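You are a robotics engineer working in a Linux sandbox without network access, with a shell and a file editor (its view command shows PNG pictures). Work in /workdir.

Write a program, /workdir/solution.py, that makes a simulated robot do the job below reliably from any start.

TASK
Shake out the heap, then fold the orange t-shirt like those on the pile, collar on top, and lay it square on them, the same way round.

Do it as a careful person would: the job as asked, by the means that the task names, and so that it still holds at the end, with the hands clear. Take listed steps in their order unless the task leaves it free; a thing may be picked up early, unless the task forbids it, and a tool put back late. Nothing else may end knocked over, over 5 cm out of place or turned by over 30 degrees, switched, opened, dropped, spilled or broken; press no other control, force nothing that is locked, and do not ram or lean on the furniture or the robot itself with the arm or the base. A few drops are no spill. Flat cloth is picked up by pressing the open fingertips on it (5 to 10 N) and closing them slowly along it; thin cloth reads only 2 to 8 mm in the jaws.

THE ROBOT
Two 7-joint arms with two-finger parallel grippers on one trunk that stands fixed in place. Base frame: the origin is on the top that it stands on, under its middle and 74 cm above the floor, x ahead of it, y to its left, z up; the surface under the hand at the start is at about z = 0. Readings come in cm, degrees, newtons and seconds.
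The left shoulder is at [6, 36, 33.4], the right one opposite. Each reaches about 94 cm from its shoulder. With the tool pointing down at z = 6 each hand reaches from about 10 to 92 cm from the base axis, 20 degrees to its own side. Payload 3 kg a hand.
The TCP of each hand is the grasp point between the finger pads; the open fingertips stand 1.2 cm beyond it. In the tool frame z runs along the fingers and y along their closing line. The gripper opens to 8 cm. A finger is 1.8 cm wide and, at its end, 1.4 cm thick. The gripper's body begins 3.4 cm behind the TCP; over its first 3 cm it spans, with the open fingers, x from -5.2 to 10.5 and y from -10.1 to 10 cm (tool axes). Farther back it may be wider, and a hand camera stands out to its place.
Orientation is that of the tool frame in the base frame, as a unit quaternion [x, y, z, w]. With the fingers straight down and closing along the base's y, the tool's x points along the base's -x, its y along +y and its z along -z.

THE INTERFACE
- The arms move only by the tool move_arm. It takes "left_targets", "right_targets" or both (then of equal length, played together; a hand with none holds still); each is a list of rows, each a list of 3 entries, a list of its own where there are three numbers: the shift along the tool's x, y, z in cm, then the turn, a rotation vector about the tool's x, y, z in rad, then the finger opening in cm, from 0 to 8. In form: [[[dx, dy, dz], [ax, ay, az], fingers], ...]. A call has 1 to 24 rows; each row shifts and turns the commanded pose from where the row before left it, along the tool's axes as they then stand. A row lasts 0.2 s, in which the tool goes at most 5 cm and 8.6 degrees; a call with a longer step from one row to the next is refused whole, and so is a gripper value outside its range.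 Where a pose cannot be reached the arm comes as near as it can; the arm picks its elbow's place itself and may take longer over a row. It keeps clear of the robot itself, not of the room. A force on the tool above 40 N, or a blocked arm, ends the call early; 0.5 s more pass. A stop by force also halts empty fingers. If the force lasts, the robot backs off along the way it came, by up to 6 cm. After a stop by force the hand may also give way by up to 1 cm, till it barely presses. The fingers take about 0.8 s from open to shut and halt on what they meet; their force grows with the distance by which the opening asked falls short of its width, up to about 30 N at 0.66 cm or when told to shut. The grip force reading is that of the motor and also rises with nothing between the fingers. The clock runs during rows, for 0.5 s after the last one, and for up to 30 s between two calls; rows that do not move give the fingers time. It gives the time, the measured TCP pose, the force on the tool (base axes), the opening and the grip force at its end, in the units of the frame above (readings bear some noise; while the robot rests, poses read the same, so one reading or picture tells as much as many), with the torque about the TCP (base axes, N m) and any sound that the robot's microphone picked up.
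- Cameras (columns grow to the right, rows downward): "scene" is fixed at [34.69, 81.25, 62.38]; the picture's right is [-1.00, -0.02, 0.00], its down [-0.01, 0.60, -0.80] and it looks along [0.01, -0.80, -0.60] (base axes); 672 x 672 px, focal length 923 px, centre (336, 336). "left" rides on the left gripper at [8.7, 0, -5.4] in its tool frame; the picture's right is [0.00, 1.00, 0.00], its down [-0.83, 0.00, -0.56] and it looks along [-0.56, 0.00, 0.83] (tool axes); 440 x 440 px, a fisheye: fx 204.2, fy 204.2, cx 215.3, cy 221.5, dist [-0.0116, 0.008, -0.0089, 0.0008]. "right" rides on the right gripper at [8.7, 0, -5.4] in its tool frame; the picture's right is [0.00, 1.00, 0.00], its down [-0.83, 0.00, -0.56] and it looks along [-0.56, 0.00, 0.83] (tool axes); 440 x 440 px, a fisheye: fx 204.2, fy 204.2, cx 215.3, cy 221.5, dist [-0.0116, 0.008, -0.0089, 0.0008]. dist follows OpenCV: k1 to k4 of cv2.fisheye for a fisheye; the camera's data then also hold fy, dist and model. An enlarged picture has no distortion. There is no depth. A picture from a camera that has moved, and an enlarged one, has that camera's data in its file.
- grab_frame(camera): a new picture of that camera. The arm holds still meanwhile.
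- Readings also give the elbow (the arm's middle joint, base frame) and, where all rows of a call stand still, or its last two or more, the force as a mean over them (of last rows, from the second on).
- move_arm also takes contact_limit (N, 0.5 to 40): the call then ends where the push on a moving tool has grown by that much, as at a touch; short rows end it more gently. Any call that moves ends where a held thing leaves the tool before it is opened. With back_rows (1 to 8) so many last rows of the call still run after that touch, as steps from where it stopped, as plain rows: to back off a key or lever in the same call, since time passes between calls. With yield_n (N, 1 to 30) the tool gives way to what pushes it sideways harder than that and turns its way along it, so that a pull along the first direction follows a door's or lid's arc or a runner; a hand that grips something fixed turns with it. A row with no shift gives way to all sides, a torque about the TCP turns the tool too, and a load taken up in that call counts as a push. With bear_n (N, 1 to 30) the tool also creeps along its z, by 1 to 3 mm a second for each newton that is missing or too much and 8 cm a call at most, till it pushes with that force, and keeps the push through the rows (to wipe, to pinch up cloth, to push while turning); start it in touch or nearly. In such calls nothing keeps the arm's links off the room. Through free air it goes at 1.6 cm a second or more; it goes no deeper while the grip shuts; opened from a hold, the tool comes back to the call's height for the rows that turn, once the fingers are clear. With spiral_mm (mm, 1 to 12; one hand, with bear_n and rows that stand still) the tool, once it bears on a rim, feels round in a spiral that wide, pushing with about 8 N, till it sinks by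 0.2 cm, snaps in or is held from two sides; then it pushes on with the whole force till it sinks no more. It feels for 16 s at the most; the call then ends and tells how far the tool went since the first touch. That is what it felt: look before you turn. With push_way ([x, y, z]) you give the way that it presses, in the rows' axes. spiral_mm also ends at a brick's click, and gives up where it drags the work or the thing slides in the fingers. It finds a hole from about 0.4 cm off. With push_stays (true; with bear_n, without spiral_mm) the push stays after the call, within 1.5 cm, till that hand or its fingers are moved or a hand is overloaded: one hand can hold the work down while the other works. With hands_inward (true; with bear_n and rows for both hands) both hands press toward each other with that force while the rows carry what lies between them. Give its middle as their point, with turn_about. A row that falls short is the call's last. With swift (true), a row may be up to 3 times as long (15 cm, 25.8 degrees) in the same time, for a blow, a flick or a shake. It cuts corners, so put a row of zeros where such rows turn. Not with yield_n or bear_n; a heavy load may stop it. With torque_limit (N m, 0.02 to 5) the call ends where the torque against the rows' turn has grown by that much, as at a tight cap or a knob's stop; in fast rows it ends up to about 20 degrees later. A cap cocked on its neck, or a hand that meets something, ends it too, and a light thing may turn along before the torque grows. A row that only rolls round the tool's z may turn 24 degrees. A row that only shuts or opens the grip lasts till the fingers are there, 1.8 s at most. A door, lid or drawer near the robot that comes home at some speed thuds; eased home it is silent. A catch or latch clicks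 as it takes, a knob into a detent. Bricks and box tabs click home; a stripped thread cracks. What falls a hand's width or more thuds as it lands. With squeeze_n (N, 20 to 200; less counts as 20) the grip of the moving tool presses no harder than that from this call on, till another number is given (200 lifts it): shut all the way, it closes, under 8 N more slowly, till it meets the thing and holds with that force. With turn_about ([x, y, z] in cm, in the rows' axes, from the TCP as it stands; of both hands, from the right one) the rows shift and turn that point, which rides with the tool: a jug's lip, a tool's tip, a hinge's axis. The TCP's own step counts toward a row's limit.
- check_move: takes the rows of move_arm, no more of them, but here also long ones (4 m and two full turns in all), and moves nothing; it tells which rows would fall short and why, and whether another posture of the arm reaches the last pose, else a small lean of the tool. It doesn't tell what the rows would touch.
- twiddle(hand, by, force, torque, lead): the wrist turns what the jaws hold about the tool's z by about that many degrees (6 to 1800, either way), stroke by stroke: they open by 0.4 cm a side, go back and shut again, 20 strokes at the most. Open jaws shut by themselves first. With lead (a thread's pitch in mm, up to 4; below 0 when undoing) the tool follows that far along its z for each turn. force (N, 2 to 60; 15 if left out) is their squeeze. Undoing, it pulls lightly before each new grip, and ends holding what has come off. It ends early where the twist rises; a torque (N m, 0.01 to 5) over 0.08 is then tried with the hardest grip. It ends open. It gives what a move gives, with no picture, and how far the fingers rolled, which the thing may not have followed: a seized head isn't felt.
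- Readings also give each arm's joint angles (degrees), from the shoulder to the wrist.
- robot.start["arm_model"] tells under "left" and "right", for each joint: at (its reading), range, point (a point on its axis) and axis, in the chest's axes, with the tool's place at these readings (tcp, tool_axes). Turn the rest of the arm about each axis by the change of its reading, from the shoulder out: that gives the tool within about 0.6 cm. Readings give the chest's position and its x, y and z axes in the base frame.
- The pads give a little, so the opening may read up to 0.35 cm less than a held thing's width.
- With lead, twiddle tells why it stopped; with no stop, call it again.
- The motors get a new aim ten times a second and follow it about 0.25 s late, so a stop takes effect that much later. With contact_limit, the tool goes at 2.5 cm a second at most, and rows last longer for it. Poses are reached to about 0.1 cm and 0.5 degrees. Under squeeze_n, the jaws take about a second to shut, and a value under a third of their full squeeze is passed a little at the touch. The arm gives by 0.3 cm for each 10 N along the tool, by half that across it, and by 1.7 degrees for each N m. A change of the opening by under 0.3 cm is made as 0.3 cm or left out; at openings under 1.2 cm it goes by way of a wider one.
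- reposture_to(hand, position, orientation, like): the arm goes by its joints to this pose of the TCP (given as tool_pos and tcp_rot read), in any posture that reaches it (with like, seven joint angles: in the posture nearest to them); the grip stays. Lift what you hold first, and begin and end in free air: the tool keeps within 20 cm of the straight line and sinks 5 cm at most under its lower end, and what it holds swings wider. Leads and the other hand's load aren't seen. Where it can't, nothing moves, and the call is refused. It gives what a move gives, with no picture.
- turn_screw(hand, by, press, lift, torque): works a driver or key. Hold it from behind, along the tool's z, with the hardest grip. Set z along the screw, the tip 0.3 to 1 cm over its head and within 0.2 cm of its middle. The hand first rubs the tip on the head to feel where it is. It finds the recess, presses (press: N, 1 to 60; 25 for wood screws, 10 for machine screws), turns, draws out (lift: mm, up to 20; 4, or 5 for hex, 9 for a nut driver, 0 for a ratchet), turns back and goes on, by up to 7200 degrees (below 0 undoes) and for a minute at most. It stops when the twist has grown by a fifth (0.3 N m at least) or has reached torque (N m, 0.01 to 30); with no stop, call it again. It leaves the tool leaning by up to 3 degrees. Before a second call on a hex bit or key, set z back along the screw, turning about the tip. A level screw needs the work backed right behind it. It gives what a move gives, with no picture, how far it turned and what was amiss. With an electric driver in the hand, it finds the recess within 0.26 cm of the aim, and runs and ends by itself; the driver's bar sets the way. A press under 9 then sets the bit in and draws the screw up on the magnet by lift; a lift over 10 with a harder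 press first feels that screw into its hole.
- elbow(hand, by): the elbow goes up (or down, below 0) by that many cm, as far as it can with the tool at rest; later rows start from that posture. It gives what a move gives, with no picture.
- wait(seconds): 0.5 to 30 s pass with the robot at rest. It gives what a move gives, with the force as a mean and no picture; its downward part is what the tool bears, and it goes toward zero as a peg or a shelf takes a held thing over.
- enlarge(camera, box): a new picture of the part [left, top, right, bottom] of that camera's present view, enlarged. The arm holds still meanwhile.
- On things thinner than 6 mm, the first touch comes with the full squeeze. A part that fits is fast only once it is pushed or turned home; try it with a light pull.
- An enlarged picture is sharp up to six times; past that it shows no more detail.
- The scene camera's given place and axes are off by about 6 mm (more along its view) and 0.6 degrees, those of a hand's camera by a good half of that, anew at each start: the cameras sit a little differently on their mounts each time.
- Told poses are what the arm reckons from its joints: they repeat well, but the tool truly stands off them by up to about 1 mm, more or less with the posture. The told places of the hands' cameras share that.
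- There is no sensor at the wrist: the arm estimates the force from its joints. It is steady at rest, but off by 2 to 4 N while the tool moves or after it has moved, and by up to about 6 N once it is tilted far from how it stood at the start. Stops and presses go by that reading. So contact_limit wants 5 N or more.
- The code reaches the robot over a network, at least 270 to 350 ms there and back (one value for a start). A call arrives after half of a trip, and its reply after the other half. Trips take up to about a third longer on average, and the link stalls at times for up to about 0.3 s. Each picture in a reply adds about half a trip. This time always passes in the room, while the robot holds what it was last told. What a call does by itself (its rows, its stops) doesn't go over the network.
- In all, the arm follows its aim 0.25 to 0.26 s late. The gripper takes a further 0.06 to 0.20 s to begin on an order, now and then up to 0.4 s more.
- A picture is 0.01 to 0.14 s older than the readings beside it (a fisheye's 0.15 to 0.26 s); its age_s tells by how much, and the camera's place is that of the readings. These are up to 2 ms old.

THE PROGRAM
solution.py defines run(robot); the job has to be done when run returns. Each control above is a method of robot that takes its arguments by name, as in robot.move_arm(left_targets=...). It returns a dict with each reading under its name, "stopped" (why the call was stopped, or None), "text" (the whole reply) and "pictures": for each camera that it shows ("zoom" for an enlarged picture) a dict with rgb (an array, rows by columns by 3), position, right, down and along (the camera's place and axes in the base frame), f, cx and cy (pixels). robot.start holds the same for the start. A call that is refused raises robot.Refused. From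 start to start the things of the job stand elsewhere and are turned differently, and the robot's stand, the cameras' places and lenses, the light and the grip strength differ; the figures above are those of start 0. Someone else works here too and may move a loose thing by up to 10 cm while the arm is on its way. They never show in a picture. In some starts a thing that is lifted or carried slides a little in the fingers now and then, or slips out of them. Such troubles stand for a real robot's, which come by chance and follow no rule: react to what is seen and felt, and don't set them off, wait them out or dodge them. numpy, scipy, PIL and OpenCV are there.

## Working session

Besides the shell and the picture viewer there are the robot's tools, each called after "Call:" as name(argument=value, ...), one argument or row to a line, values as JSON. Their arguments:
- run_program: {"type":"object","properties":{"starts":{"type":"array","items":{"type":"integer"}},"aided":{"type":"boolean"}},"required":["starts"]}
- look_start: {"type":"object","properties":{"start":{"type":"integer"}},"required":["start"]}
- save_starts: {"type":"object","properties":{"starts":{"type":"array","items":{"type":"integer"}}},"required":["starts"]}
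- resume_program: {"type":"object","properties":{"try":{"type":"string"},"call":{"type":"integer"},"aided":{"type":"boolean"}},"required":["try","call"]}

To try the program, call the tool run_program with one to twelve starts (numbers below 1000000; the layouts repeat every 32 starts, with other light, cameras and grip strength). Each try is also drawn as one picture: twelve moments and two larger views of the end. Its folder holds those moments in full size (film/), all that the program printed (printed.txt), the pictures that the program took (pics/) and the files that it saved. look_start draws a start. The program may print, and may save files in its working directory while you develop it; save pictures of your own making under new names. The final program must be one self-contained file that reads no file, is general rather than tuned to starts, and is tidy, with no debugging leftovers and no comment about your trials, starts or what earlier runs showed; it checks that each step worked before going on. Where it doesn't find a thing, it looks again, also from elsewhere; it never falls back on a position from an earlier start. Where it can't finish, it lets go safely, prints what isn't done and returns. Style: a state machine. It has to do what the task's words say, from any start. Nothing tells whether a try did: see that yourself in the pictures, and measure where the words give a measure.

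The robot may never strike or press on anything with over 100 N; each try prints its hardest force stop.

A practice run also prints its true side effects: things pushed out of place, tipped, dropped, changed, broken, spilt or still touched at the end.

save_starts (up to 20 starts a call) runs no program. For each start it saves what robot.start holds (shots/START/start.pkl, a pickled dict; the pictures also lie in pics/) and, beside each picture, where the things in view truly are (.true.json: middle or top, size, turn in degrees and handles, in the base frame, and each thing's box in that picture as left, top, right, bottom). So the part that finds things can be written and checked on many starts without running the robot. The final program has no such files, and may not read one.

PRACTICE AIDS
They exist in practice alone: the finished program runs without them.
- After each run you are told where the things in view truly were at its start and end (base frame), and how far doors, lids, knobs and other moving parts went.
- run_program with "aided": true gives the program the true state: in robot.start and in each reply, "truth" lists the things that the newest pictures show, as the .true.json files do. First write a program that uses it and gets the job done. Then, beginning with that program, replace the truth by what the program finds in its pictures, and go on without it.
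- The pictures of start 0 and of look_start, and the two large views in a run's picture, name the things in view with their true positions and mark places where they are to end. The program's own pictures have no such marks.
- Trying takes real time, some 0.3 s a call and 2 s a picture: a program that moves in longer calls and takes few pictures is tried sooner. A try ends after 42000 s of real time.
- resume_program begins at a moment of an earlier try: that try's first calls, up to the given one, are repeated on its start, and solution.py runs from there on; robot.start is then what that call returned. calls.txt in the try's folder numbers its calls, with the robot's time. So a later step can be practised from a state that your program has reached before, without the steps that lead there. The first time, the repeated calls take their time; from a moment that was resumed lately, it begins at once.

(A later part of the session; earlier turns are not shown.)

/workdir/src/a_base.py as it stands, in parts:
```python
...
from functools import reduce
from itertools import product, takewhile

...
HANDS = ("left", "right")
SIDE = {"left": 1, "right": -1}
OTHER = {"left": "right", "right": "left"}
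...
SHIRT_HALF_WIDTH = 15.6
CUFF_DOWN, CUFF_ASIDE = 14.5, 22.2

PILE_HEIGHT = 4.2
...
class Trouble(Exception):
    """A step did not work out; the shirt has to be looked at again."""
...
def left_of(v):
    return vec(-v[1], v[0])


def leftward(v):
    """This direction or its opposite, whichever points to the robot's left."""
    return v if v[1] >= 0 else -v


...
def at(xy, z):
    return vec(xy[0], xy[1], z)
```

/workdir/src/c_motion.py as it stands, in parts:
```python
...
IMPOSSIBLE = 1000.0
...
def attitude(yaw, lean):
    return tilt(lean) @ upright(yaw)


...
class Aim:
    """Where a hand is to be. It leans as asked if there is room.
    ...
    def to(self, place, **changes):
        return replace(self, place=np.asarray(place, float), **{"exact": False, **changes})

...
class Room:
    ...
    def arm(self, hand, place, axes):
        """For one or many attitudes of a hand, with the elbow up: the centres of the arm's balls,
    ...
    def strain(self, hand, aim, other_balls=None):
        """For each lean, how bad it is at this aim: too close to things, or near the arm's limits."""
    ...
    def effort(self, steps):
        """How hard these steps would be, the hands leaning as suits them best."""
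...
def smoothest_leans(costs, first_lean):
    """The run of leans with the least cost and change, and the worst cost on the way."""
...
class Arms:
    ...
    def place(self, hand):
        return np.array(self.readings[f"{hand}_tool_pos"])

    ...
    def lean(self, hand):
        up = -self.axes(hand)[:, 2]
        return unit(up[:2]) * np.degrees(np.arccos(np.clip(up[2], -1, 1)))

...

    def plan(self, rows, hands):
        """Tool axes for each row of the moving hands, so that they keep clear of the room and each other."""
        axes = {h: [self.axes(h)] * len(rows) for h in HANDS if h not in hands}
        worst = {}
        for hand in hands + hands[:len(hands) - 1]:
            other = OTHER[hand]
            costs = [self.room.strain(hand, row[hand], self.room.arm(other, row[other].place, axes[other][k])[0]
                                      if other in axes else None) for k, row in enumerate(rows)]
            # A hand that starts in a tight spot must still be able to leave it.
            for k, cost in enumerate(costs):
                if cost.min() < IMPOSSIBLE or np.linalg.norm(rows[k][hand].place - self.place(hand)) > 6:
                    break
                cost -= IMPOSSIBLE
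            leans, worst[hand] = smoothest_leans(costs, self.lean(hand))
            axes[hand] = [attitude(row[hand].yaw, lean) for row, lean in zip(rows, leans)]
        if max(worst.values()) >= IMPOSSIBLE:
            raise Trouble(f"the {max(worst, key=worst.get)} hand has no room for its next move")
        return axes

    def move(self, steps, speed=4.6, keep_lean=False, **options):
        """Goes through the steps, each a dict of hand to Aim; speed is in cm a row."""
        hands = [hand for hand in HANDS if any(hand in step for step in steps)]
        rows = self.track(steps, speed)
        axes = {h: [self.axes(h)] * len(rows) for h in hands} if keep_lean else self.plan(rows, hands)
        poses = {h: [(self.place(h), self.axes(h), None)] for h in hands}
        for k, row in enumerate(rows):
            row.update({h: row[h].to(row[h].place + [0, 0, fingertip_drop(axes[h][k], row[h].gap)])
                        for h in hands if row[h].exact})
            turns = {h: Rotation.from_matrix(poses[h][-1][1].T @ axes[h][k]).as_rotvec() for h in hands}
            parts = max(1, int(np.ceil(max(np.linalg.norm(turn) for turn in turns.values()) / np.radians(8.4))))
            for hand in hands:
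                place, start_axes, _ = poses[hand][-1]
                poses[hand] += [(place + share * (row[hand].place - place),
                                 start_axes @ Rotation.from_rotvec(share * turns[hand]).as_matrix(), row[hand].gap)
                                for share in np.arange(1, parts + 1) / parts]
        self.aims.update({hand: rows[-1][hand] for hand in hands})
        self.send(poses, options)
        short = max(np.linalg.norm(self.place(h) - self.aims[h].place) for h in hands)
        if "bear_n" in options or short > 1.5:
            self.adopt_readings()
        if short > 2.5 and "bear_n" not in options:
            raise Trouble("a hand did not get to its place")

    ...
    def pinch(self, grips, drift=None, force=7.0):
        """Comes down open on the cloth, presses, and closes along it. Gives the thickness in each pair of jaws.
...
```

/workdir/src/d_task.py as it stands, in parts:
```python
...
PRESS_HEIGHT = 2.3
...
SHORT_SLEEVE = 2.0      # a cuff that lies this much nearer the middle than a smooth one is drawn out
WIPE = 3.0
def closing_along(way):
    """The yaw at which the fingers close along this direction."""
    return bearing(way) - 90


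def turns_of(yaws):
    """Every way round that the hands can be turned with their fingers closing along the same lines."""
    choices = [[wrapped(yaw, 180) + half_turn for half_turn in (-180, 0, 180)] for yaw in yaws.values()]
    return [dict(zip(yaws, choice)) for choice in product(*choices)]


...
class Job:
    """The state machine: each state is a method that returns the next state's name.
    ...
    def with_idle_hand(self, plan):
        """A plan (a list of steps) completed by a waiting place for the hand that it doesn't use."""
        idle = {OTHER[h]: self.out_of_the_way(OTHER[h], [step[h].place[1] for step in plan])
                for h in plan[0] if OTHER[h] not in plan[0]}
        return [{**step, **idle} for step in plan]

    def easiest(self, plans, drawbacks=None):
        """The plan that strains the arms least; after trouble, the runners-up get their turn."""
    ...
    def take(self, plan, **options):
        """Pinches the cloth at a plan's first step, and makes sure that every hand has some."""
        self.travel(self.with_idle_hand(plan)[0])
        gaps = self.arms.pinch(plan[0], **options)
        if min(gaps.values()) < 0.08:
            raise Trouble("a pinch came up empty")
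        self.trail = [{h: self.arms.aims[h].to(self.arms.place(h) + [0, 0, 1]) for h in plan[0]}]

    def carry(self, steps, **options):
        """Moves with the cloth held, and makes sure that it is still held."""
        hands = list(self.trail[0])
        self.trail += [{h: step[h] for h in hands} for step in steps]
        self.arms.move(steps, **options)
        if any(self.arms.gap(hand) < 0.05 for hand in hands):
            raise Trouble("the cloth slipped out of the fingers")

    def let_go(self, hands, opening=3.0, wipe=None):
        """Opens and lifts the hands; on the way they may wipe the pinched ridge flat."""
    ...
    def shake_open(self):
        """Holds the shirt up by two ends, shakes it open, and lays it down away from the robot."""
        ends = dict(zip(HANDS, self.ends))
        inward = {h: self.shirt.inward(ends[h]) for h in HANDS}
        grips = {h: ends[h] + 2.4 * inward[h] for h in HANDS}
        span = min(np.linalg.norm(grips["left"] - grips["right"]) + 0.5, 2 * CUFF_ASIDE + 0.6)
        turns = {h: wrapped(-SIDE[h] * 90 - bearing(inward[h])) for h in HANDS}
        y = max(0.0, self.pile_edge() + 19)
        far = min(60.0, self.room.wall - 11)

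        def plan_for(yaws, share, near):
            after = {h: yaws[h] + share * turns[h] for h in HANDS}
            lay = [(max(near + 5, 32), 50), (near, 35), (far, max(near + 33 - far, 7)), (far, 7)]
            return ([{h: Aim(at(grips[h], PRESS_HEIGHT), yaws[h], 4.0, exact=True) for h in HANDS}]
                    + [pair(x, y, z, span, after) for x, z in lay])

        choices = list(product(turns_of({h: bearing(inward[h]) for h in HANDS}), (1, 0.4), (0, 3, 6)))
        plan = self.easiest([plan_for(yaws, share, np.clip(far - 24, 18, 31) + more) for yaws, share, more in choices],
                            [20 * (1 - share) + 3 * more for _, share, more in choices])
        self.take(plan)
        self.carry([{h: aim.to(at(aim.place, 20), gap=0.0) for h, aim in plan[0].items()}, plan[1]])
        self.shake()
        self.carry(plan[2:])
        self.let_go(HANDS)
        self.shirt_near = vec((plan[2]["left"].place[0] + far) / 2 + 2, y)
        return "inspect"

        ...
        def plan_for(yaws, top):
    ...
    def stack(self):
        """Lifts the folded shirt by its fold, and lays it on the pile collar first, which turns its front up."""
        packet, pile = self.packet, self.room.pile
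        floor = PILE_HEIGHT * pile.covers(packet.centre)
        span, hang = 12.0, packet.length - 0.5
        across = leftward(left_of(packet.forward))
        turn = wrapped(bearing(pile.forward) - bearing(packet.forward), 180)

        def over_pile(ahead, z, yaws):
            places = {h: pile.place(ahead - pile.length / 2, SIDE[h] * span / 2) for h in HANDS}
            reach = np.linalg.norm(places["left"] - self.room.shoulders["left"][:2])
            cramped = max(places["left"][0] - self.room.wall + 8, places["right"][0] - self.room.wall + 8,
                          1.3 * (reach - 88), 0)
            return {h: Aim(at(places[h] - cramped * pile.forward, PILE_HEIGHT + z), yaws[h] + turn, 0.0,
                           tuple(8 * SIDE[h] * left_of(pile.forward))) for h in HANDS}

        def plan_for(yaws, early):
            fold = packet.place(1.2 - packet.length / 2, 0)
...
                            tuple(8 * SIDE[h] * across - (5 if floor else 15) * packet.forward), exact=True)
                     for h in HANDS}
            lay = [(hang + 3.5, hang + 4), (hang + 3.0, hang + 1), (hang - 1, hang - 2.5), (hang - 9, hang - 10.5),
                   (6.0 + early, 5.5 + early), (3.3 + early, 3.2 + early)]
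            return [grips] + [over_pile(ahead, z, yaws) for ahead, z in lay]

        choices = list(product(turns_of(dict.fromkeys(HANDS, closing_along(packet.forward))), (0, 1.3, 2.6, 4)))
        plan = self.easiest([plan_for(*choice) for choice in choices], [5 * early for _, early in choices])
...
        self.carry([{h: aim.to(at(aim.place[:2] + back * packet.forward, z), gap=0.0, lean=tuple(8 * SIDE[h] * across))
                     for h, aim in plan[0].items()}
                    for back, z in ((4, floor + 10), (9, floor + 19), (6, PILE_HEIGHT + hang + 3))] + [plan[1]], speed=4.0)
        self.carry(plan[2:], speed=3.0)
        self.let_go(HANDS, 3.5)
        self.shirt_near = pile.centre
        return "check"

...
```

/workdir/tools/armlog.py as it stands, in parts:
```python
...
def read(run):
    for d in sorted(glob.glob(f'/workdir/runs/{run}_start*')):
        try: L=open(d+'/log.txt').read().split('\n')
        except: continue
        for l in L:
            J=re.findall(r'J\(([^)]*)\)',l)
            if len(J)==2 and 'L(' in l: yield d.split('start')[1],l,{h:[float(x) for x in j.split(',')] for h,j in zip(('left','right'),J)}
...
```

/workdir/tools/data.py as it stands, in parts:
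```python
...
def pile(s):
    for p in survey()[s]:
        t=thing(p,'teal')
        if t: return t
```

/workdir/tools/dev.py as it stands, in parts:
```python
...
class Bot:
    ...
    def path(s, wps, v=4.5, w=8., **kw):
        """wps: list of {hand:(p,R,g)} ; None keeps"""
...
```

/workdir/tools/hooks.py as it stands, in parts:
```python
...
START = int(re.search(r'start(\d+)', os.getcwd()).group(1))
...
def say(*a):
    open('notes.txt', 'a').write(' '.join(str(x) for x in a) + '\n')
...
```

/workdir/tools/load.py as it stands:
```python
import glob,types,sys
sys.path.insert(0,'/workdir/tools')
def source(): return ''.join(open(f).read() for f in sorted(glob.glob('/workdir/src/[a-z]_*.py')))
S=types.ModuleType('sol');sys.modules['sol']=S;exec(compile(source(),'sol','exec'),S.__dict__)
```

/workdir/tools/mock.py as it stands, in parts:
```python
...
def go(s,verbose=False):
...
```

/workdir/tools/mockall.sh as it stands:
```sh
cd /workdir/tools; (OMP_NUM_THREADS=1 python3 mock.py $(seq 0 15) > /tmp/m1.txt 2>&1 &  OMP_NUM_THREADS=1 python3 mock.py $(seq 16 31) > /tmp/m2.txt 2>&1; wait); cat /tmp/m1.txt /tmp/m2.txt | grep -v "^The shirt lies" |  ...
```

```bash
cd /workdir; python3 - <<'EOF'
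p='src/d_task.py';s=open(p).read()
s=s.replace("span, hang = 12.0, packet.length - 0.5","span, hang, splay = 13.4, packet.length - 0.5, 25")
s=s.replace("tuple(8 * SIDE[h] * left_of(pile.forward))","tuple(splay * SIDE[h] * left_of(pile.forward))").replace("tuple(8 * SIDE[h] * across","tuple(splay * SIDE[h] * across")
open(p,'w').write(s)
EOF
bash tools/mockall.sh 400 | sed 's/open.rel.[lr]([^)]*)//g'
```

```text
0 wall 65 ['stack', 'check'] 17 top 20,1 L 22 rows 577 calls 80 cpu 12 |   tack.pin.l(15,25) tack.pin.r(15,-25) tack.rel.r(20,-35)
1 wall 65 ['stack', 'check'] 17 top 20,0 L 22 rows 570 calls 79 cpu 12 |   tack.pin.l(15,25) tack.pin.r(15,-25) tack.rel.r(15,-50)
2 wall 65 ['stack', 'check'] 17 top 20,0 L 22 rows 584 calls 80 cpu 12 | hang.pin.l(10,-20)   tack.pin.l(15,25) tack.pin.r(15,-25) tack.rel.r(30,10)
3 wall 75 ['stack', 'check'] 17 top 24,1 L 22 rows 583 calls 80 cpu 13 | tack.pin.l(15,25) tack.pin.r(15,-25) tack.rel.l(5,25) tack.rel.r(-5,-25)
4 wall 70 ['stack', 'check'] 17 top 24,0 L 22 rows 576 calls 79 cpu 12 | tack.pin.l(15,25) tack.pin.r(15,-25) tack.rel.r(0,-40)
5 wall 65 ['stack', 'check'] 17 top 20,0 L 22 rows 571 calls 79 cpu 10 |   tack.pin.l(15,25) tack.pin.r(15,-25) tack.rel.r(-5,-35)
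6 wall 75 ['stack', 'check'] 17 top 24,0 L 22 rows 585 calls 79 cpu 11 | tack.pin.l(15,25) tack.pin.r(15,-25) tack.rel.l(15,25) tack.rel.r(5,-25)
7 wall 65 ['stack', 'check'] 17 top 20,3 L 22 rows 585 calls 79 cpu 10 |   ross.rel.l(20,-10) tack.pin.l(15,25) tack.pin.r(15,-25) tack.rel.l(15,25) tack.rel.r(20,-20)
8 wall 70 ['stack', 'check'] 17 top 24,3 L 22 rows 581 calls 80 cpu 11 | tack.pin.l(15,25) tack.pin.r(15,-25) tack.rel.l(28,15) tack.rel.r(20,-35)
9 wall 55 ['stack', 'check'] 17 top 18,0 L 22 rows 599 calls 81 cpu 10 | hang.pin.l(20,-10)   ross.pin.l(20,20) tack.pin.l(15,25) tack.pin.r(15,-50) tack.rel.l(25,25) tack.rel.r(25,-13)
10 wall 60 ['stack', 'check'] 17 top 19,1 L 22 rows 565 calls 79 cpu 12 |   tack.pin.l(15,25) tack.pin.r(15,-50) tack.rel.r(15,-30)
11 wall 50 ['stack', 'check'] 17 top 15,0 L 22 rows 621 calls 82 cpu 12 | hang.pin.l(10,-20)   ross.pin.l(-20,-20) ross.rel.l(15,-20) ross.rel.r(20,15) eves.rel.l(25,0) eves.rel.r(25,0) tack.pin.l(15,25) tack.pin.r(15,-25) tack.rel.l(10,20) tack.rel.r(5,-50)
12 wall 75 ['stack', 'check'] 17 top 24,0 L 22 rows 583 calls 79 cpu 13 | tack.pin.l(15,25) tack.pin.r(15,-25) tack.rel.l(-5,30)
13 wall 65 ['stack', 'check'] 17 top 20,1 L 22 rows 566 calls 79 cpu 12 |   tack.pin.l(15,25) tack.pin.r(15,-25) tack.rel.r(15,-30)
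14 wall 75 ['stack', 'check'] 17 top 24,11 L 22 rows 580 calls 79 cpu 11 | open.pin.l(0,-25) ross.rel.l(25,-5) tack.pin.l(15,25) tack.pin.r(15,-25) tack.rel.l(10,20) tack.rel.r(10,-40)
15 wall 75 ['stack', 'check'] 17 top 24,0 L 22 rows 586 calls 80 cpu 11 | tack.pin.l(15,25) tack.pin.r(15,-25) tack.rel.l(-10,20) tack.rel.r(10,-25)
16 wall 70 ['stack', 'check'] 17 top 24,12 L 22 rows 589 calls 79 cpu 11 | open.pin.l(0,-25)  ross.rel.l(25,-5) tack.pin.l(15,25) tack.pin.r(15,-25) tack.rel.l(10,20) tack.rel.r(0,-30)
17 wall 65 ['stack', 'check'] 17 top 20,0 L 22 rows 581 calls 80 cpu 12 |   tack.pin.l(15,25) tack.pin.r(15,-25) tack.rel.l(10,25) tack.rel.r(0,-50)
stack: the right hand has no room for its next move
18 wall 55 ['stack', 'recove'] 17 top 18,5 L 22 rows 544 calls 75 cpu 11 |   ross.pin.l(20,20) ross.rel.l(25,-15) tack.pin.l(15,25) tack.pin.r(20,-50)
19 wall 65 ['stack', 'check'] 17 top 20,0 L 22 rows 575 calls 79 cpu 12 |   tack.pin.l(15,25) tack.pin.r(15,-25)
20 wall 65 ['stack', 'check'] 17 top 20,0 L 22 rows 579 calls 79 cpu 12 |   tack.pin.l(15,25) tack.pin.r(15,-25) tack.rel.l(10,25) tack.rel.r(0,-25)
21 wall 65 ['stack', 'check'] 17 top 20,3 L 22 rows 575 calls 80 cpu 11 |   ross.rel.l(20,-10) tack.pin.l(15,25) tack.pin.r(15,-25) tack.rel.r(25,-25)
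22 wall 75 ['stack', 'check'] 17 top 24,0 L 22 rows 578 calls 79 cpu 10 | tack.pin.l(15,25) tack.pin.r(15,-25) tack.rel.l(0,30)
23 wall 75 ['stack', 'check'] 17 top 24,0 L 22 rows 581 calls 79 cpu 11 | tack.pin.l(15,25) tack.pin.r(15,-25) tack.rel.r(0,-40)
24 wall 75 ['stack', 'check'] 17 top 24,2 L 22 rows 585 calls 80 cpu 12 | tack.pin.l(15,25) tack.pin.r(15,-25) tack.rel.l(10,20) tack.rel.r(-5,-55)
25 wall 65 ['stack', 'check'] 17 top 20,0 L 22 rows 579 calls 80 cpu 10 |   tack.pin.l(15,25) tack.pin.r(15,-25) tack.rel.r(15,-25)
26 wall 65 ['stack', 'check'] 17 top 20,0 L 22 rows 576 calls 79 cpu 12 |   tack.pin.l(15,25) tack.pin.r(15,-25) tack.rel.l(10,20) tack.rel.r(5,-50)
27 wall 75 ['stack', 'check'] 17 top 24,0 L 22 rows 579 calls 79 cpu 13 | tack.pin.l(15,25) tack.pin.r(15,-25) tack.rel.r(0,-25)
28 wall 75 ['stack', 'check'] 17 top 24,2 L 22 rows 580 calls 79 cpu 13 | tack.pin.l(15,25) tack.pin.r(15,-25) tack.rel.l(10,25) tack.rel.r(0,-25)
29 wall 50 ['stack', 'check'] 17 top 15,0 L 22 rows 615 calls 81 cpu 12 | hang.pin.l(15,-20)   ross.pin.l(-20,-20) ross.rel.l(20,-15) ross.rel.r(20,15) eves.rel.l(25,0) eves.rel.r(25,0) tack.pin.l(15,25) tack.pin.r(15,-50) tack.rel.r(25,-30)
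30 wall 55 ['stack', 'check'] 17 top 18,14 L 22 rows 604 calls 81 cpu 9 | open.pin.l(0,-25)   ross.pin.l(20,20) ross.pin.r(-20,20) ross.rel.l(35,-5) eves.rel.l(25,0) tack.pin.l(15,25) tack.pin.r(15,-25) tack.rel.l(17,20) tack.rel.r(38,-30)
31 wall 75 ['stack', 'check'] 17 top 24,1 L 22 rows 588 calls 80 cpu 10 | tack.pin.l(15,25) tack.pin.r(15,-25) tack.rel.r(10,-25)
```

```bash
cd /workdir/tools; cat > /tmp/t3.py <<'EOF'
import sys; sys.path.insert(0,'/workdir/tools')
import mock; from mock import *
old=S.Job.easiest
def e(self,plans,drawbacks=None):
    if self.state==sys.argv[1]:
        for p,d in zip(plans,drawbacks or [0]*len(plans)):
            per=[self.room.effort([s])/1.3 for s in self.with_idle_hand(p)]
            if max(per)<3000 and sum(x>=1000 for x in per)<3: print({h:round(a.yaw) for h,a in p[0].items()},d,np.array(per).round(),[a.place for a in p[-1].values()])
    return old(self,plans,drawbacks)
S.Job.easiest=e
for s in sys.argv[2:]: go(int(s),True)
EOF
OMP_NUM_THREADS=1 python3 /tmp/t3.py stack 10 18 | grep -v "^    [hsfd][ahor]" | cut -c1-200
```

```text
{'left': -270, 'right': -90} 0 [1085.    4.    4.    2.    3.    5.    4.] [array([ 24.1, -33.1,   7.4]), array([ 28.7, -45.7,   7.4])]
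{'left': -270, 'right': -90} 6.5 [1085.    4.    4.    2.    3.    5.    5.] [array([ 25.4, -32.7,   8.7]), array([ 30. , -45.3,   8.7])]
{'left': -270, 'right': -90} 13.0 [1085.    4.    4.    2.    3.    3.    5.] [array([ 26.6, -32.2,  10. ]), array([ 31.2, -44.8,  10. ])]
{'left': -270, 'right': -90} 20 [1085.    4.    4.    2.    3.    3.    6.] [array([ 27.9, -31.8,  11.4]), array([ 32.5, -44.3,  11.4])]
{'left': -270, 'right': 90} 0 [1295.    1.    1.    0.    0.    6.   16.] [array([ 24.1, -33.1,   7.4]), array([ 28.7, -45.7,   7.4])]
{'left': -270, 'right': 90} 6.5 [1295.    1.    1.    0.    0.    5.    9.] [array([ 25.4, -32.7,   8.7]), array([ 30. , -45.3,   8.7])]
{'left': -270, 'right': 90} 13.0 [1295.    1.    1.    0.    0.    1.    5.] [array([ 26.6, -32.2,  10. ]), array([ 31.2, -44.8,  10. ])]
{'left': -270, 'right': 90} 20 [1295.    1.    1.    0.    0.    0.    2.] [array([ 27.9, -31.8,  11.4]), array([ 32.5, -44.3,  11.4])]
{'left': -90, 'right': -90} 0 [9. 0. 0. 0. 0. 1. 1.] [array([ 24.1, -33.1,   7.4]), array([ 28.7, -45.7,   7.4])]
{'left': -90, 'right': -90} 6.5 [9. 0. 0. 0. 0. 0. 1.] [array([ 25.4, -32.7,   8.7]), array([ 30. , -45.3,   8.7])]
{'left': -90, 'right': -90} 13.0 [9. 0. 0. 0. 0. 0. 1.] [array([ 26.6, -32.2,  10. ]), array([ 31.2, -44.8,  10. ])]
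{'left': -90, 'right': -90} 20 [9. 0. 0. 0. 0. 0. 0.] [array([ 27.9, -31.8,  11.4]), array([ 32.5, -44.3,  11.4])]
{'left': -90, 'right': 90} 0 [ 2.  0.  0.  0.  0.  5. 16.] [array([ 24.1, -33.1,   7.4]), array([ 28.7, -45.7,   7.4])]
{'left': -90, 'right': 90} 6.5 [ 2.  0.  0.  0.  0.  1. 13.] [array([ 25.4, -32.7,   8.7]), array([ 30. , -45.3,   8.7])]
{'left': -90, 'right': 90} 13.0 [2. 0. 0. 0. 0. 0. 4.] [array([ 26.6, -32.2,  10. ]), array([ 31.2, -44.8,  10. ])]
{'left': -90, 'right': 90} 20 [2. 0. 0. 0. 0. 0. 1.] [array([ 27.9, -31.8,  11.4]), array([ 32.5, -44.3,  11.4])]
The shirt lies folded on the pile.
10 wall 60 ['stack', 'check'] 17 top 19,1 L 22 rows 565 calls 79 cpu 12 | open.rel.l(-10,-20) open.rel.r(-10,20) tack.pin.l(15,25) tack.pin.r(15,-50) tack.rel.r(15,-30)
    stack pin left [36.9  7.4  4.3] cam dir [-0.1  0.9] lean [15. 25.]
    stack pin right [36.9 -6.   4.2] cam dir [0.1 0.6] lean [ 15. -50.]
    stack rel left [ 24.1 -33.1   7.5] cam dir [-0.4  0.9] lean [10. 15.]
    stack rel right [ 28.7 -45.7   7.5] cam dir [-0.3  0.8] lean [ 15. -30.]
{'left': -90, 'right': -90} 0 [17.  3.  4.  0.  0.  2.  3.] [array([ 23.9, -25.8,   7.4]), array([ 26.3, -38.9,   7.4])]
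{'left': -90, 'right': -90} 6.5 [17.  3.  4.  0.  0.  2.  3.] [array([ 25.2, -25.5,   8.7]), array([ 27.6, -38.7,   8.7])]
{'left': -90, 'right': -90} 13.0 [17.  3.  4.  0.  0.  1.  2.] [array([ 26.5, -25.3,  10. ]), array([ 28.9, -38.5,  10. ])]
{'left': -90, 'right': -90} 20 [17.  3.  4.  0.  0.  1.  2.] [array([ 27.9, -25. ,  11.4]), array([ 30.3, -38.2,  11.4])]
{'left': -90, 'right': 90} 0 [   1.    3.    4.    0.    0.    8. 1043.] [array([ 23.9, -25.8,   7.4]), array([ 26.3, -38.9,   7.4])]
{'left': -90, 'right': 90} 6.5 [ 1.  3.  4.  0.  0.  3. 14.] [array([ 25.2, -25.5,   8.7]), array([ 27.6, -38.7,   8.7])]
{'left': -90, 'right': 90} 13.0 [1. 3. 4. 0. 0. 2. 7.] [array([ 26.5, -25.3,  10. ]), array([ 28.9, -38.5,  10. ])]
{'left': -90, 'right': 90} 20 [1. 3. 4. 0. 0. 1. 3.] [array([ 27.9, -25. ,  11.4]), array([ 30.3, -38.2,  11.4])]
stack: the right hand has no room for its next move
18 wall 55 ['stack', 'recove'] 17 top 18,5 L 22 rows 544 calls 75 cpu 13 | open.rel.l(-10,-20) open.rel.r(-10,20) ross.pin.l(20,20) ross.rel.l(25,-15) tack.pin.l(15,25) tack.pin.r(20,-50)
    stack pin left [35.9 12.2  4.3] cam dir [-0.1  0.9] lean [15. 25.]
    stack pin right [35.9 -1.2  4.5] cam dir [0.1 0.6] lean [ 20. -50.]
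```

```bash
cd /workdir; python3 - <<'EOF'
p='src/d_task.py';s=open(p).read()
s=s.replace("packet.length - 0.5, 25","packet.length - 0.5, 20")
i=s.index("        def plan_for(yaws, early):");j=s.index("        self.let_go(HANDS, 3.5)")
s=s[:i]+'''        def plan_for(yaws, early):
            grips = {h: Aim(at(fold + SIDE[h] * span / 2 * across, floor + PRESS_HEIGHT + 0.2), yaws[h], 6.0,
                            tuple(splay * SIDE[h] * across - (5 if floor else 15) * packet.forward), exact=True)
                     for h in HANDS}
            lift = [{h: aim.to(at(aim.place[:2] + back * packet.forward, z), gap=0.0) for h, aim in grips.items()}
                    for back, z in ((4, floor + 10), (8, floor + 19), (3, PILE_HEIGHT + hang + 3))]
            lay = [(hang + 3.5, hang + 4), (hang + 3.0, hang + 1), (hang - 1, hang - 2.5), (hang - 9, hang - 10.5),
                   (6.0 + early, 5.5 + early), (3.3 + early, 3.2 + early)]
            return [grips] + lift + [over_pile(ahead, z, yaws) for ahead, z in lay]

        choices = list(product(turns_of(dict.fromkeys(HANDS, closing_along(packet.forward))), (0, 1.3, 2.6, 4)))
        plan = self.easiest([plan_for(*choice) for choice in choices], [5 * early for _, early in choices])
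        self.take(plan, drift=dict.fromkeys(HANDS, 2.6 * packet.forward), force=9.0)
        self.carry(plan[1:5], speed=4.0)
        self.carry(plan[5:], speed=3.0)
'''+s[j:]
s=s.replace('''        across = leftward(left_of(packet.forward))
        turn =''','''        fold, across = packet.place(1.2 - packet.length / 2, 0), leftward(left_of(packet.forward))
        turn =''')
open(p,'w').write(s)
p='src/c_motion.py';s=open(p).read()
i=s.index("    def plan(self, rows, hands):");j=s.index("    def move(self")
s=s[:i]+'''    def leans_for(self, hand, rows, other_axes):
        """One hand's tool axes for each row, and the worst cost on the way."""
        other = OTHER[hand]
        costs = [self.room.strain(hand, row[hand], self.room.arm(other, row[other].place, other_axes[k])[0]
                                  if other_axes else None) for k, row in enumerate(rows)]
        # A hand that starts in a tight spot must still be able to leave it.
        for row, cost in zip(rows, costs):
            if cost.min() < IMPOSSIBLE or np.linalg.norm(row[hand].place - self.place(hand)) > 6:
                break
            cost -= IMPOSSIBLE
        leans, worst = smoothest_leans(costs, self.lean(hand))
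        return [attitude(row[hand].yaw, lean) for row, lean in zip(rows, leans)], worst

    def plan(self, rows, hands):
        """Tool axes for each row of the moving hands, so that they keep clear of the room and each other."""
        for order in permutations(hands):
            axes, worst = {h: [self.axes(h)] * len(rows) for h in HANDS if h not in hands}, {}
            for hand in order + order[:-1]:
                axes[hand], worst[hand] = self.leans_for(hand, rows, axes.get(OTHER[hand]))
            if max(worst.values()) < IMPOSSIBLE:
                return axes
        raise Trouble(f"the {max(worst, key=worst.get)} hand has no room for its next move")

'''+s[j:]
open(p,'w').write(s)
p='src/a_base.py';s=open(p).read()
s=s.replace("import product, takewhile","import permutations, product, takewhile")
open(p,'w').write(s)
EOF
bash tools/mockall.sh 400 | sed 's/open.rel.[lr]([^)]*)//g'
```

```text
0 wall 65 ['stack', 'check'] 17 top 20,1 L 22 rows 576 calls 80 cpu 11 |   tack.pin.l(15,20) tack.pin.r(15,-30) tack.rel.r(25,-30)
1 wall 65 ['stack', 'check'] 17 top 20,0 L 22 rows 569 calls 79 cpu 11 |   tack.pin.l(15,20) tack.pin.r(15,-30) tack.rel.r(25,-40)
2 wall 65 ['stack', 'check'] 17 top 20,0 L 22 rows 583 calls 80 cpu 11 | hang.pin.l(10,-20)   tack.pin.l(15,20) tack.pin.r(15,-30) tack.rel.r(30,10)
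3 wall 75 ['stack', 'check'] 17 top 24,1 L 22 rows 583 calls 80 cpu 11 | tack.pin.l(15,25) tack.pin.r(20,-25)
4 wall 70 ['stack', 'check'] 17 top 24,0 L 22 rows 575 calls 79 cpu 10 | tack.pin.l(15,25) tack.pin.r(20,-25) tack.rel.r(10,-30)
5 wall 65 ['stack', 'check'] 17 top 20,0 L 22 rows 570 calls 79 cpu 12 |   tack.pin.l(15,20) tack.pin.r(15,-30) tack.rel.r(15,-25)
6 wall 75 ['stack', 'check'] 17 top 24,0 L 22 rows 584 calls 79 cpu 13 | tack.pin.l(15,25) tack.pin.r(20,-25) tack.rel.l(15,25)
7 wall 65 ['stack', 'check'] 17 top 20,3 L 22 rows 585 calls 79 cpu 13 |   ross.rel.l(20,-10) tack.pin.l(15,20) tack.pin.r(15,-30) tack.rel.r(20,-20)
8 wall 70 ['stack', 'check'] 17 top 24,3 L 22 rows 581 calls 80 cpu 12 | tack.pin.l(15,20) tack.pin.r(15,-30) tack.rel.l(28,15) tack.rel.r(20,-35)
9 wall 55 ['stack', 'check'] 17 top 18,0 L 22 rows 598 calls 81 cpu 12 | hang.pin.l(20,-10)   ross.pin.l(20,20) tack.pin.l(15,20) tack.pin.r(15,-50) tack.rel.l(25,25) tack.rel.r(23,-13)
10 wall 60 ['stack', 'check'] 17 top 19,1 L 22 rows 565 calls 79 cpu 12 |   tack.pin.l(15,20) tack.pin.r(15,-50) tack.rel.r(15,-30)
11 wall 50 ['stack', 'check'] 17 top 15,0 L 22 rows 620 calls 82 cpu 11 | hang.pin.l(10,-20)   ross.pin.l(-20,-20) ross.rel.l(15,-20) ross.rel.r(20,15) eves.rel.l(25,0) eves.rel.r(25,0) tack.pin.l(15,20) tack.pin.r(15,-30) tack.rel.l(10,20) tack.rel.r(5,-50)
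12 wall 75 ['stack', 'check'] 17 top 24,0 L 22 rows 582 calls 79 cpu 12 | tack.pin.l(15,25) tack.pin.r(20,-25) tack.rel.l(-5,30)
13 wall 65 ['stack', 'check'] 17 top 20,1 L 22 rows 566 calls 79 cpu 12 |   tack.pin.l(15,20) tack.pin.r(15,-30) tack.rel.r(20,-25)
14 wall 75 ['stack', 'check'] 17 top 24,11 L 22 rows 579 calls 79 cpu 12 | open.pin.l(0,-25) ross.rel.l(25,-5) tack.pin.l(15,25) tack.pin.r(15,-25) tack.rel.l(10,20) tack.rel.r(25,-20)
15 wall 75 ['stack', 'check'] 17 top 24,0 L 22 rows 585 calls 80 cpu 12 | tack.pin.l(15,20) tack.pin.r(20,-25) tack.rel.l(-10,20) tack.rel.r(10,-20)
16 wall 70 ['stack', 'check'] 17 top 24,12 L 22 rows 588 calls 79 cpu 11 | open.pin.l(0,-25)  ross.rel.l(25,-5) tack.pin.l(15,25) tack.pin.r(15,-25) tack.rel.l(10,20) tack.rel.r(10,-20)
17 wall 65 ['stack', 'check'] 17 top 20,0 L 22 rows 581 calls 80 cpu 11 |   tack.pin.l(15,20) tack.pin.r(15,-30) tack.rel.r(5,-45)
18 wall 55 ['stack', 'check'] 17 top 18,5 L 22 rows 609 calls 81 cpu 10 |   ross.pin.l(20,20) ross.rel.l(25,-15) tack.pin.l(15,25) tack.pin.r(15,-30) tack.rel.r(40,0)
19 wall 65 ['stack', 'check'] 17 top 20,0 L 22 rows 574 calls 79 cpu 10 |   tack.pin.l(15,20) tack.pin.r(15,-30)
20 wall 65 ['stack', 'check'] 17 top 20,0 L 22 rows 577 calls 79 cpu 10 |   tack.pin.l(15,20) tack.pin.r(15,-30) tack.rel.l(10,20) tack.rel.r(5,-25)
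21 wall 65 ['stack', 'check'] 17 top 20,3 L 22 rows 574 calls 80 cpu 11 |   ross.rel.l(20,-10) tack.pin.l(15,20) tack.pin.r(15,-30) tack.rel.r(25,-25)
22 wall 75 ['stack', 'check'] 17 top 24,0 L 22 rows 578 calls 79 cpu 13 | tack.pin.l(15,25) tack.pin.r(20,-25)
23 wall 75 ['stack', 'check'] 17 top 24,0 L 22 rows 581 calls 79 cpu 13 | tack.pin.l(15,25) tack.pin.r(20,-25) tack.rel.r(5,-40)
24 wall 75 ['stack', 'check'] 17 top 24,2 L 22 rows 585 calls 80 cpu 13 | tack.pin.l(15,25) tack.pin.r(20,-25) tack.rel.l(10,20) tack.rel.r(0,-50)
25 wall 65 ['stack', 'check'] 17 top 20,0 L 22 rows 579 calls 80 cpu 12 |   tack.pin.l(15,20) tack.pin.r(15,-30) tack.rel.r(20,-20)
26 wall 65 ['stack', 'check'] 17 top 20,0 L 22 rows 575 calls 79 cpu 12 |   tack.pin.l(15,20) tack.pin.r(15,-30) tack.rel.r(5,-50)
27 wall 75 ['stack', 'check'] 17 top 24,0 L 22 rows 579 calls 79 cpu 11 | tack.pin.l(15,20) tack.pin.r(20,-25)
28 wall 75 ['stack', 'check'] 17 top 24,2 L 22 rows 580 calls 79 cpu 12 | tack.pin.l(15,25) tack.pin.r(20,-25) tack.rel.r(0,-25)
29 wall 50 ['stack', 'check'] 17 top 15,0 L 22 rows 614 calls 81 cpu 12 | hang.pin.l(15,-20)   ross.pin.l(-20,-20) ross.rel.l(20,-15) ross.rel.r(20,15) eves.rel.l(25,0) eves.rel.r(25,0) tack.pin.l(15,20) tack.pin.r(15,-30) tack.rel.r(40,-5)
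30 wall 55 ['stack', 'check'] 17 top 18,14 L 22 rows 602 calls 81 cpu 11 | open.pin.l(0,-25)   ross.pin.l(20,20) ross.pin.r(-20,20) ross.rel.l(35,-5) eves.rel.l(25,0) tack.pin.l(15,25) tack.pin.r(15,-25) tack.rel.r(45,-15)
31 wall 75 ['stack', 'check'] 17 top 24,1 L 22 rows 587 calls 80 cpu 12 | tack.pin.l(15,25) tack.pin.r(20,-25) tack.rel.r(10,-20)
```

```bash
cd /workdir; cat > tools/x_var.py <<'EOF'
_k = [320, 323, 327, 329, 330, 331, 334, 336, 338, 342, 349, 350].index(START)
PINCH_RISE = 0.0 if _k % 4 == 3 else 0.5
if _k % 3 == 1: CUFF_DOWN, CUFF_ASIDE = 16.3, 21.0
if _k in (2, 4, 9): SHORT_SLEEVE = 99
if _k % 2: WIPE = 0.0
say('variant', PINCH_RISE, CUFF_DOWN, SHORT_SLEEVE, WIPE)
EOF
sed -i 's/2 \* CUFF_ASIDE + 0.6)/SLEEVE_SPAN - 3)/' src/d_task.py; sed -i 's/^CUFF_DOWN, CUFF_ASIDE = 14.5, 22.2/SLEEVE_SPAN = 48.0\nCUFF_DOWN, CUFF_ASIDE = 14.5, 22.2/' src/a_base.py
python3 tools/build.py "dict(stop=[],limit={'hang':2,'recover':4,'shake_open':3,'stack':2,'check':1},real=6000)" tools/x_var.py
cd tools; OMP_NUM_THREADS=1 python3 mock.py 0 | head -40
```

```text
1329 lines
The shirt lies folded on the pile.
0 wall 65 ['stack', 'check'] 17 top 20,1 L 22 rows 576 calls 80 cpu 10 | open.rel.l(-10,-20) open.rel.r(-10,20) tack.pin.l(15,20) tack.pin.r(15,-30) tack.rel.r(25,-30)
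    hang pin left [49.5 25.2  2.5] cam dir [-0.9  0.5] lean [10. -5.]
    hang rel left [ 38.  -18.    3.1] cam dir [-0.4  0.9] lean [0. 0.]
    shake_open pin left [38.  23.1  2.5] cam dir [-0.   0.9] lean [  0. -20.]
    shake_open pin right [ 38.  -16.9   2.5] cam dir [-0. -1.] lean [ 0. 15.]
    shake_open rel left [54.  20.2  7.1] cam dir [-0.   0.9] lean [-10. -20.]
    shake_open rel right [ 54.  -20.2   7.1] cam dir [-0.  -0.9] lean [-10.  20.]
    fold_across pin left [34.8 13.4  3. ] cam dir [-0.7 -0.7] lean [15. 15.]
    fold_across pin right [ 34.8 -13.4   3. ] cam dir [-0.7  0.7] lean [ 15. -15.]
    fold_across rel left [27.5 14.5  3.3] cam dir [-0.7 -0.7] lean [ 15. -10.]
    fold_across rel right [ 27.5 -12.9   3.3] cam dir [-0.7  0.7] lean [10. 15.]
    draw_sleeves pin left [34.3 17.2  3. ] cam dir [-1.  0.] lean [15. -0.]
    draw_sleeves pin right [ 34.2 -15.5   3. ] cam dir [-1.  0.] lean [15. -0.]
    draw_sleeves rel left [34.3 20.9  2.7] cam dir [-0.9  0. ] lean [20. -0.]
    draw_sleeves rel right [ 34.2 -19.3   2.7] cam dir [-0.9  0. ] lean [20. -0.]
    fold_side pin right [34.2 19.4  2.8] cam dir [-1. -0.] lean [-0.  0.]
    fold_side rel right [34.2 -0.5  3.1] cam dir [-1.  0.] lean [ 5. 10.]
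    fold_side pin left [ 34.3 -17.7   2.8] cam dir [-1. -0.] lean [-0. -0.]
    fold_side rel left [34.2  2.8  3.7] cam dir [-1. -0.] lean [  5. -10.]
    stack pin left [38.   7.5  4.3] cam dir [-0.   0.9] lean [15. 20.]
    stack pin right [38.  -5.9  4.3] cam dir [-0.1 -0.9] lean [ 15. -30.]
    stack rel left [ 25.2 -30.9   7.5] cam dir [-0.2  1. ] lean [ 0. 10.]
    stack rel right [ 27.9 -44.    7.5] cam dir [ 0.1 -0.8] lean [ 25. -30.]
```

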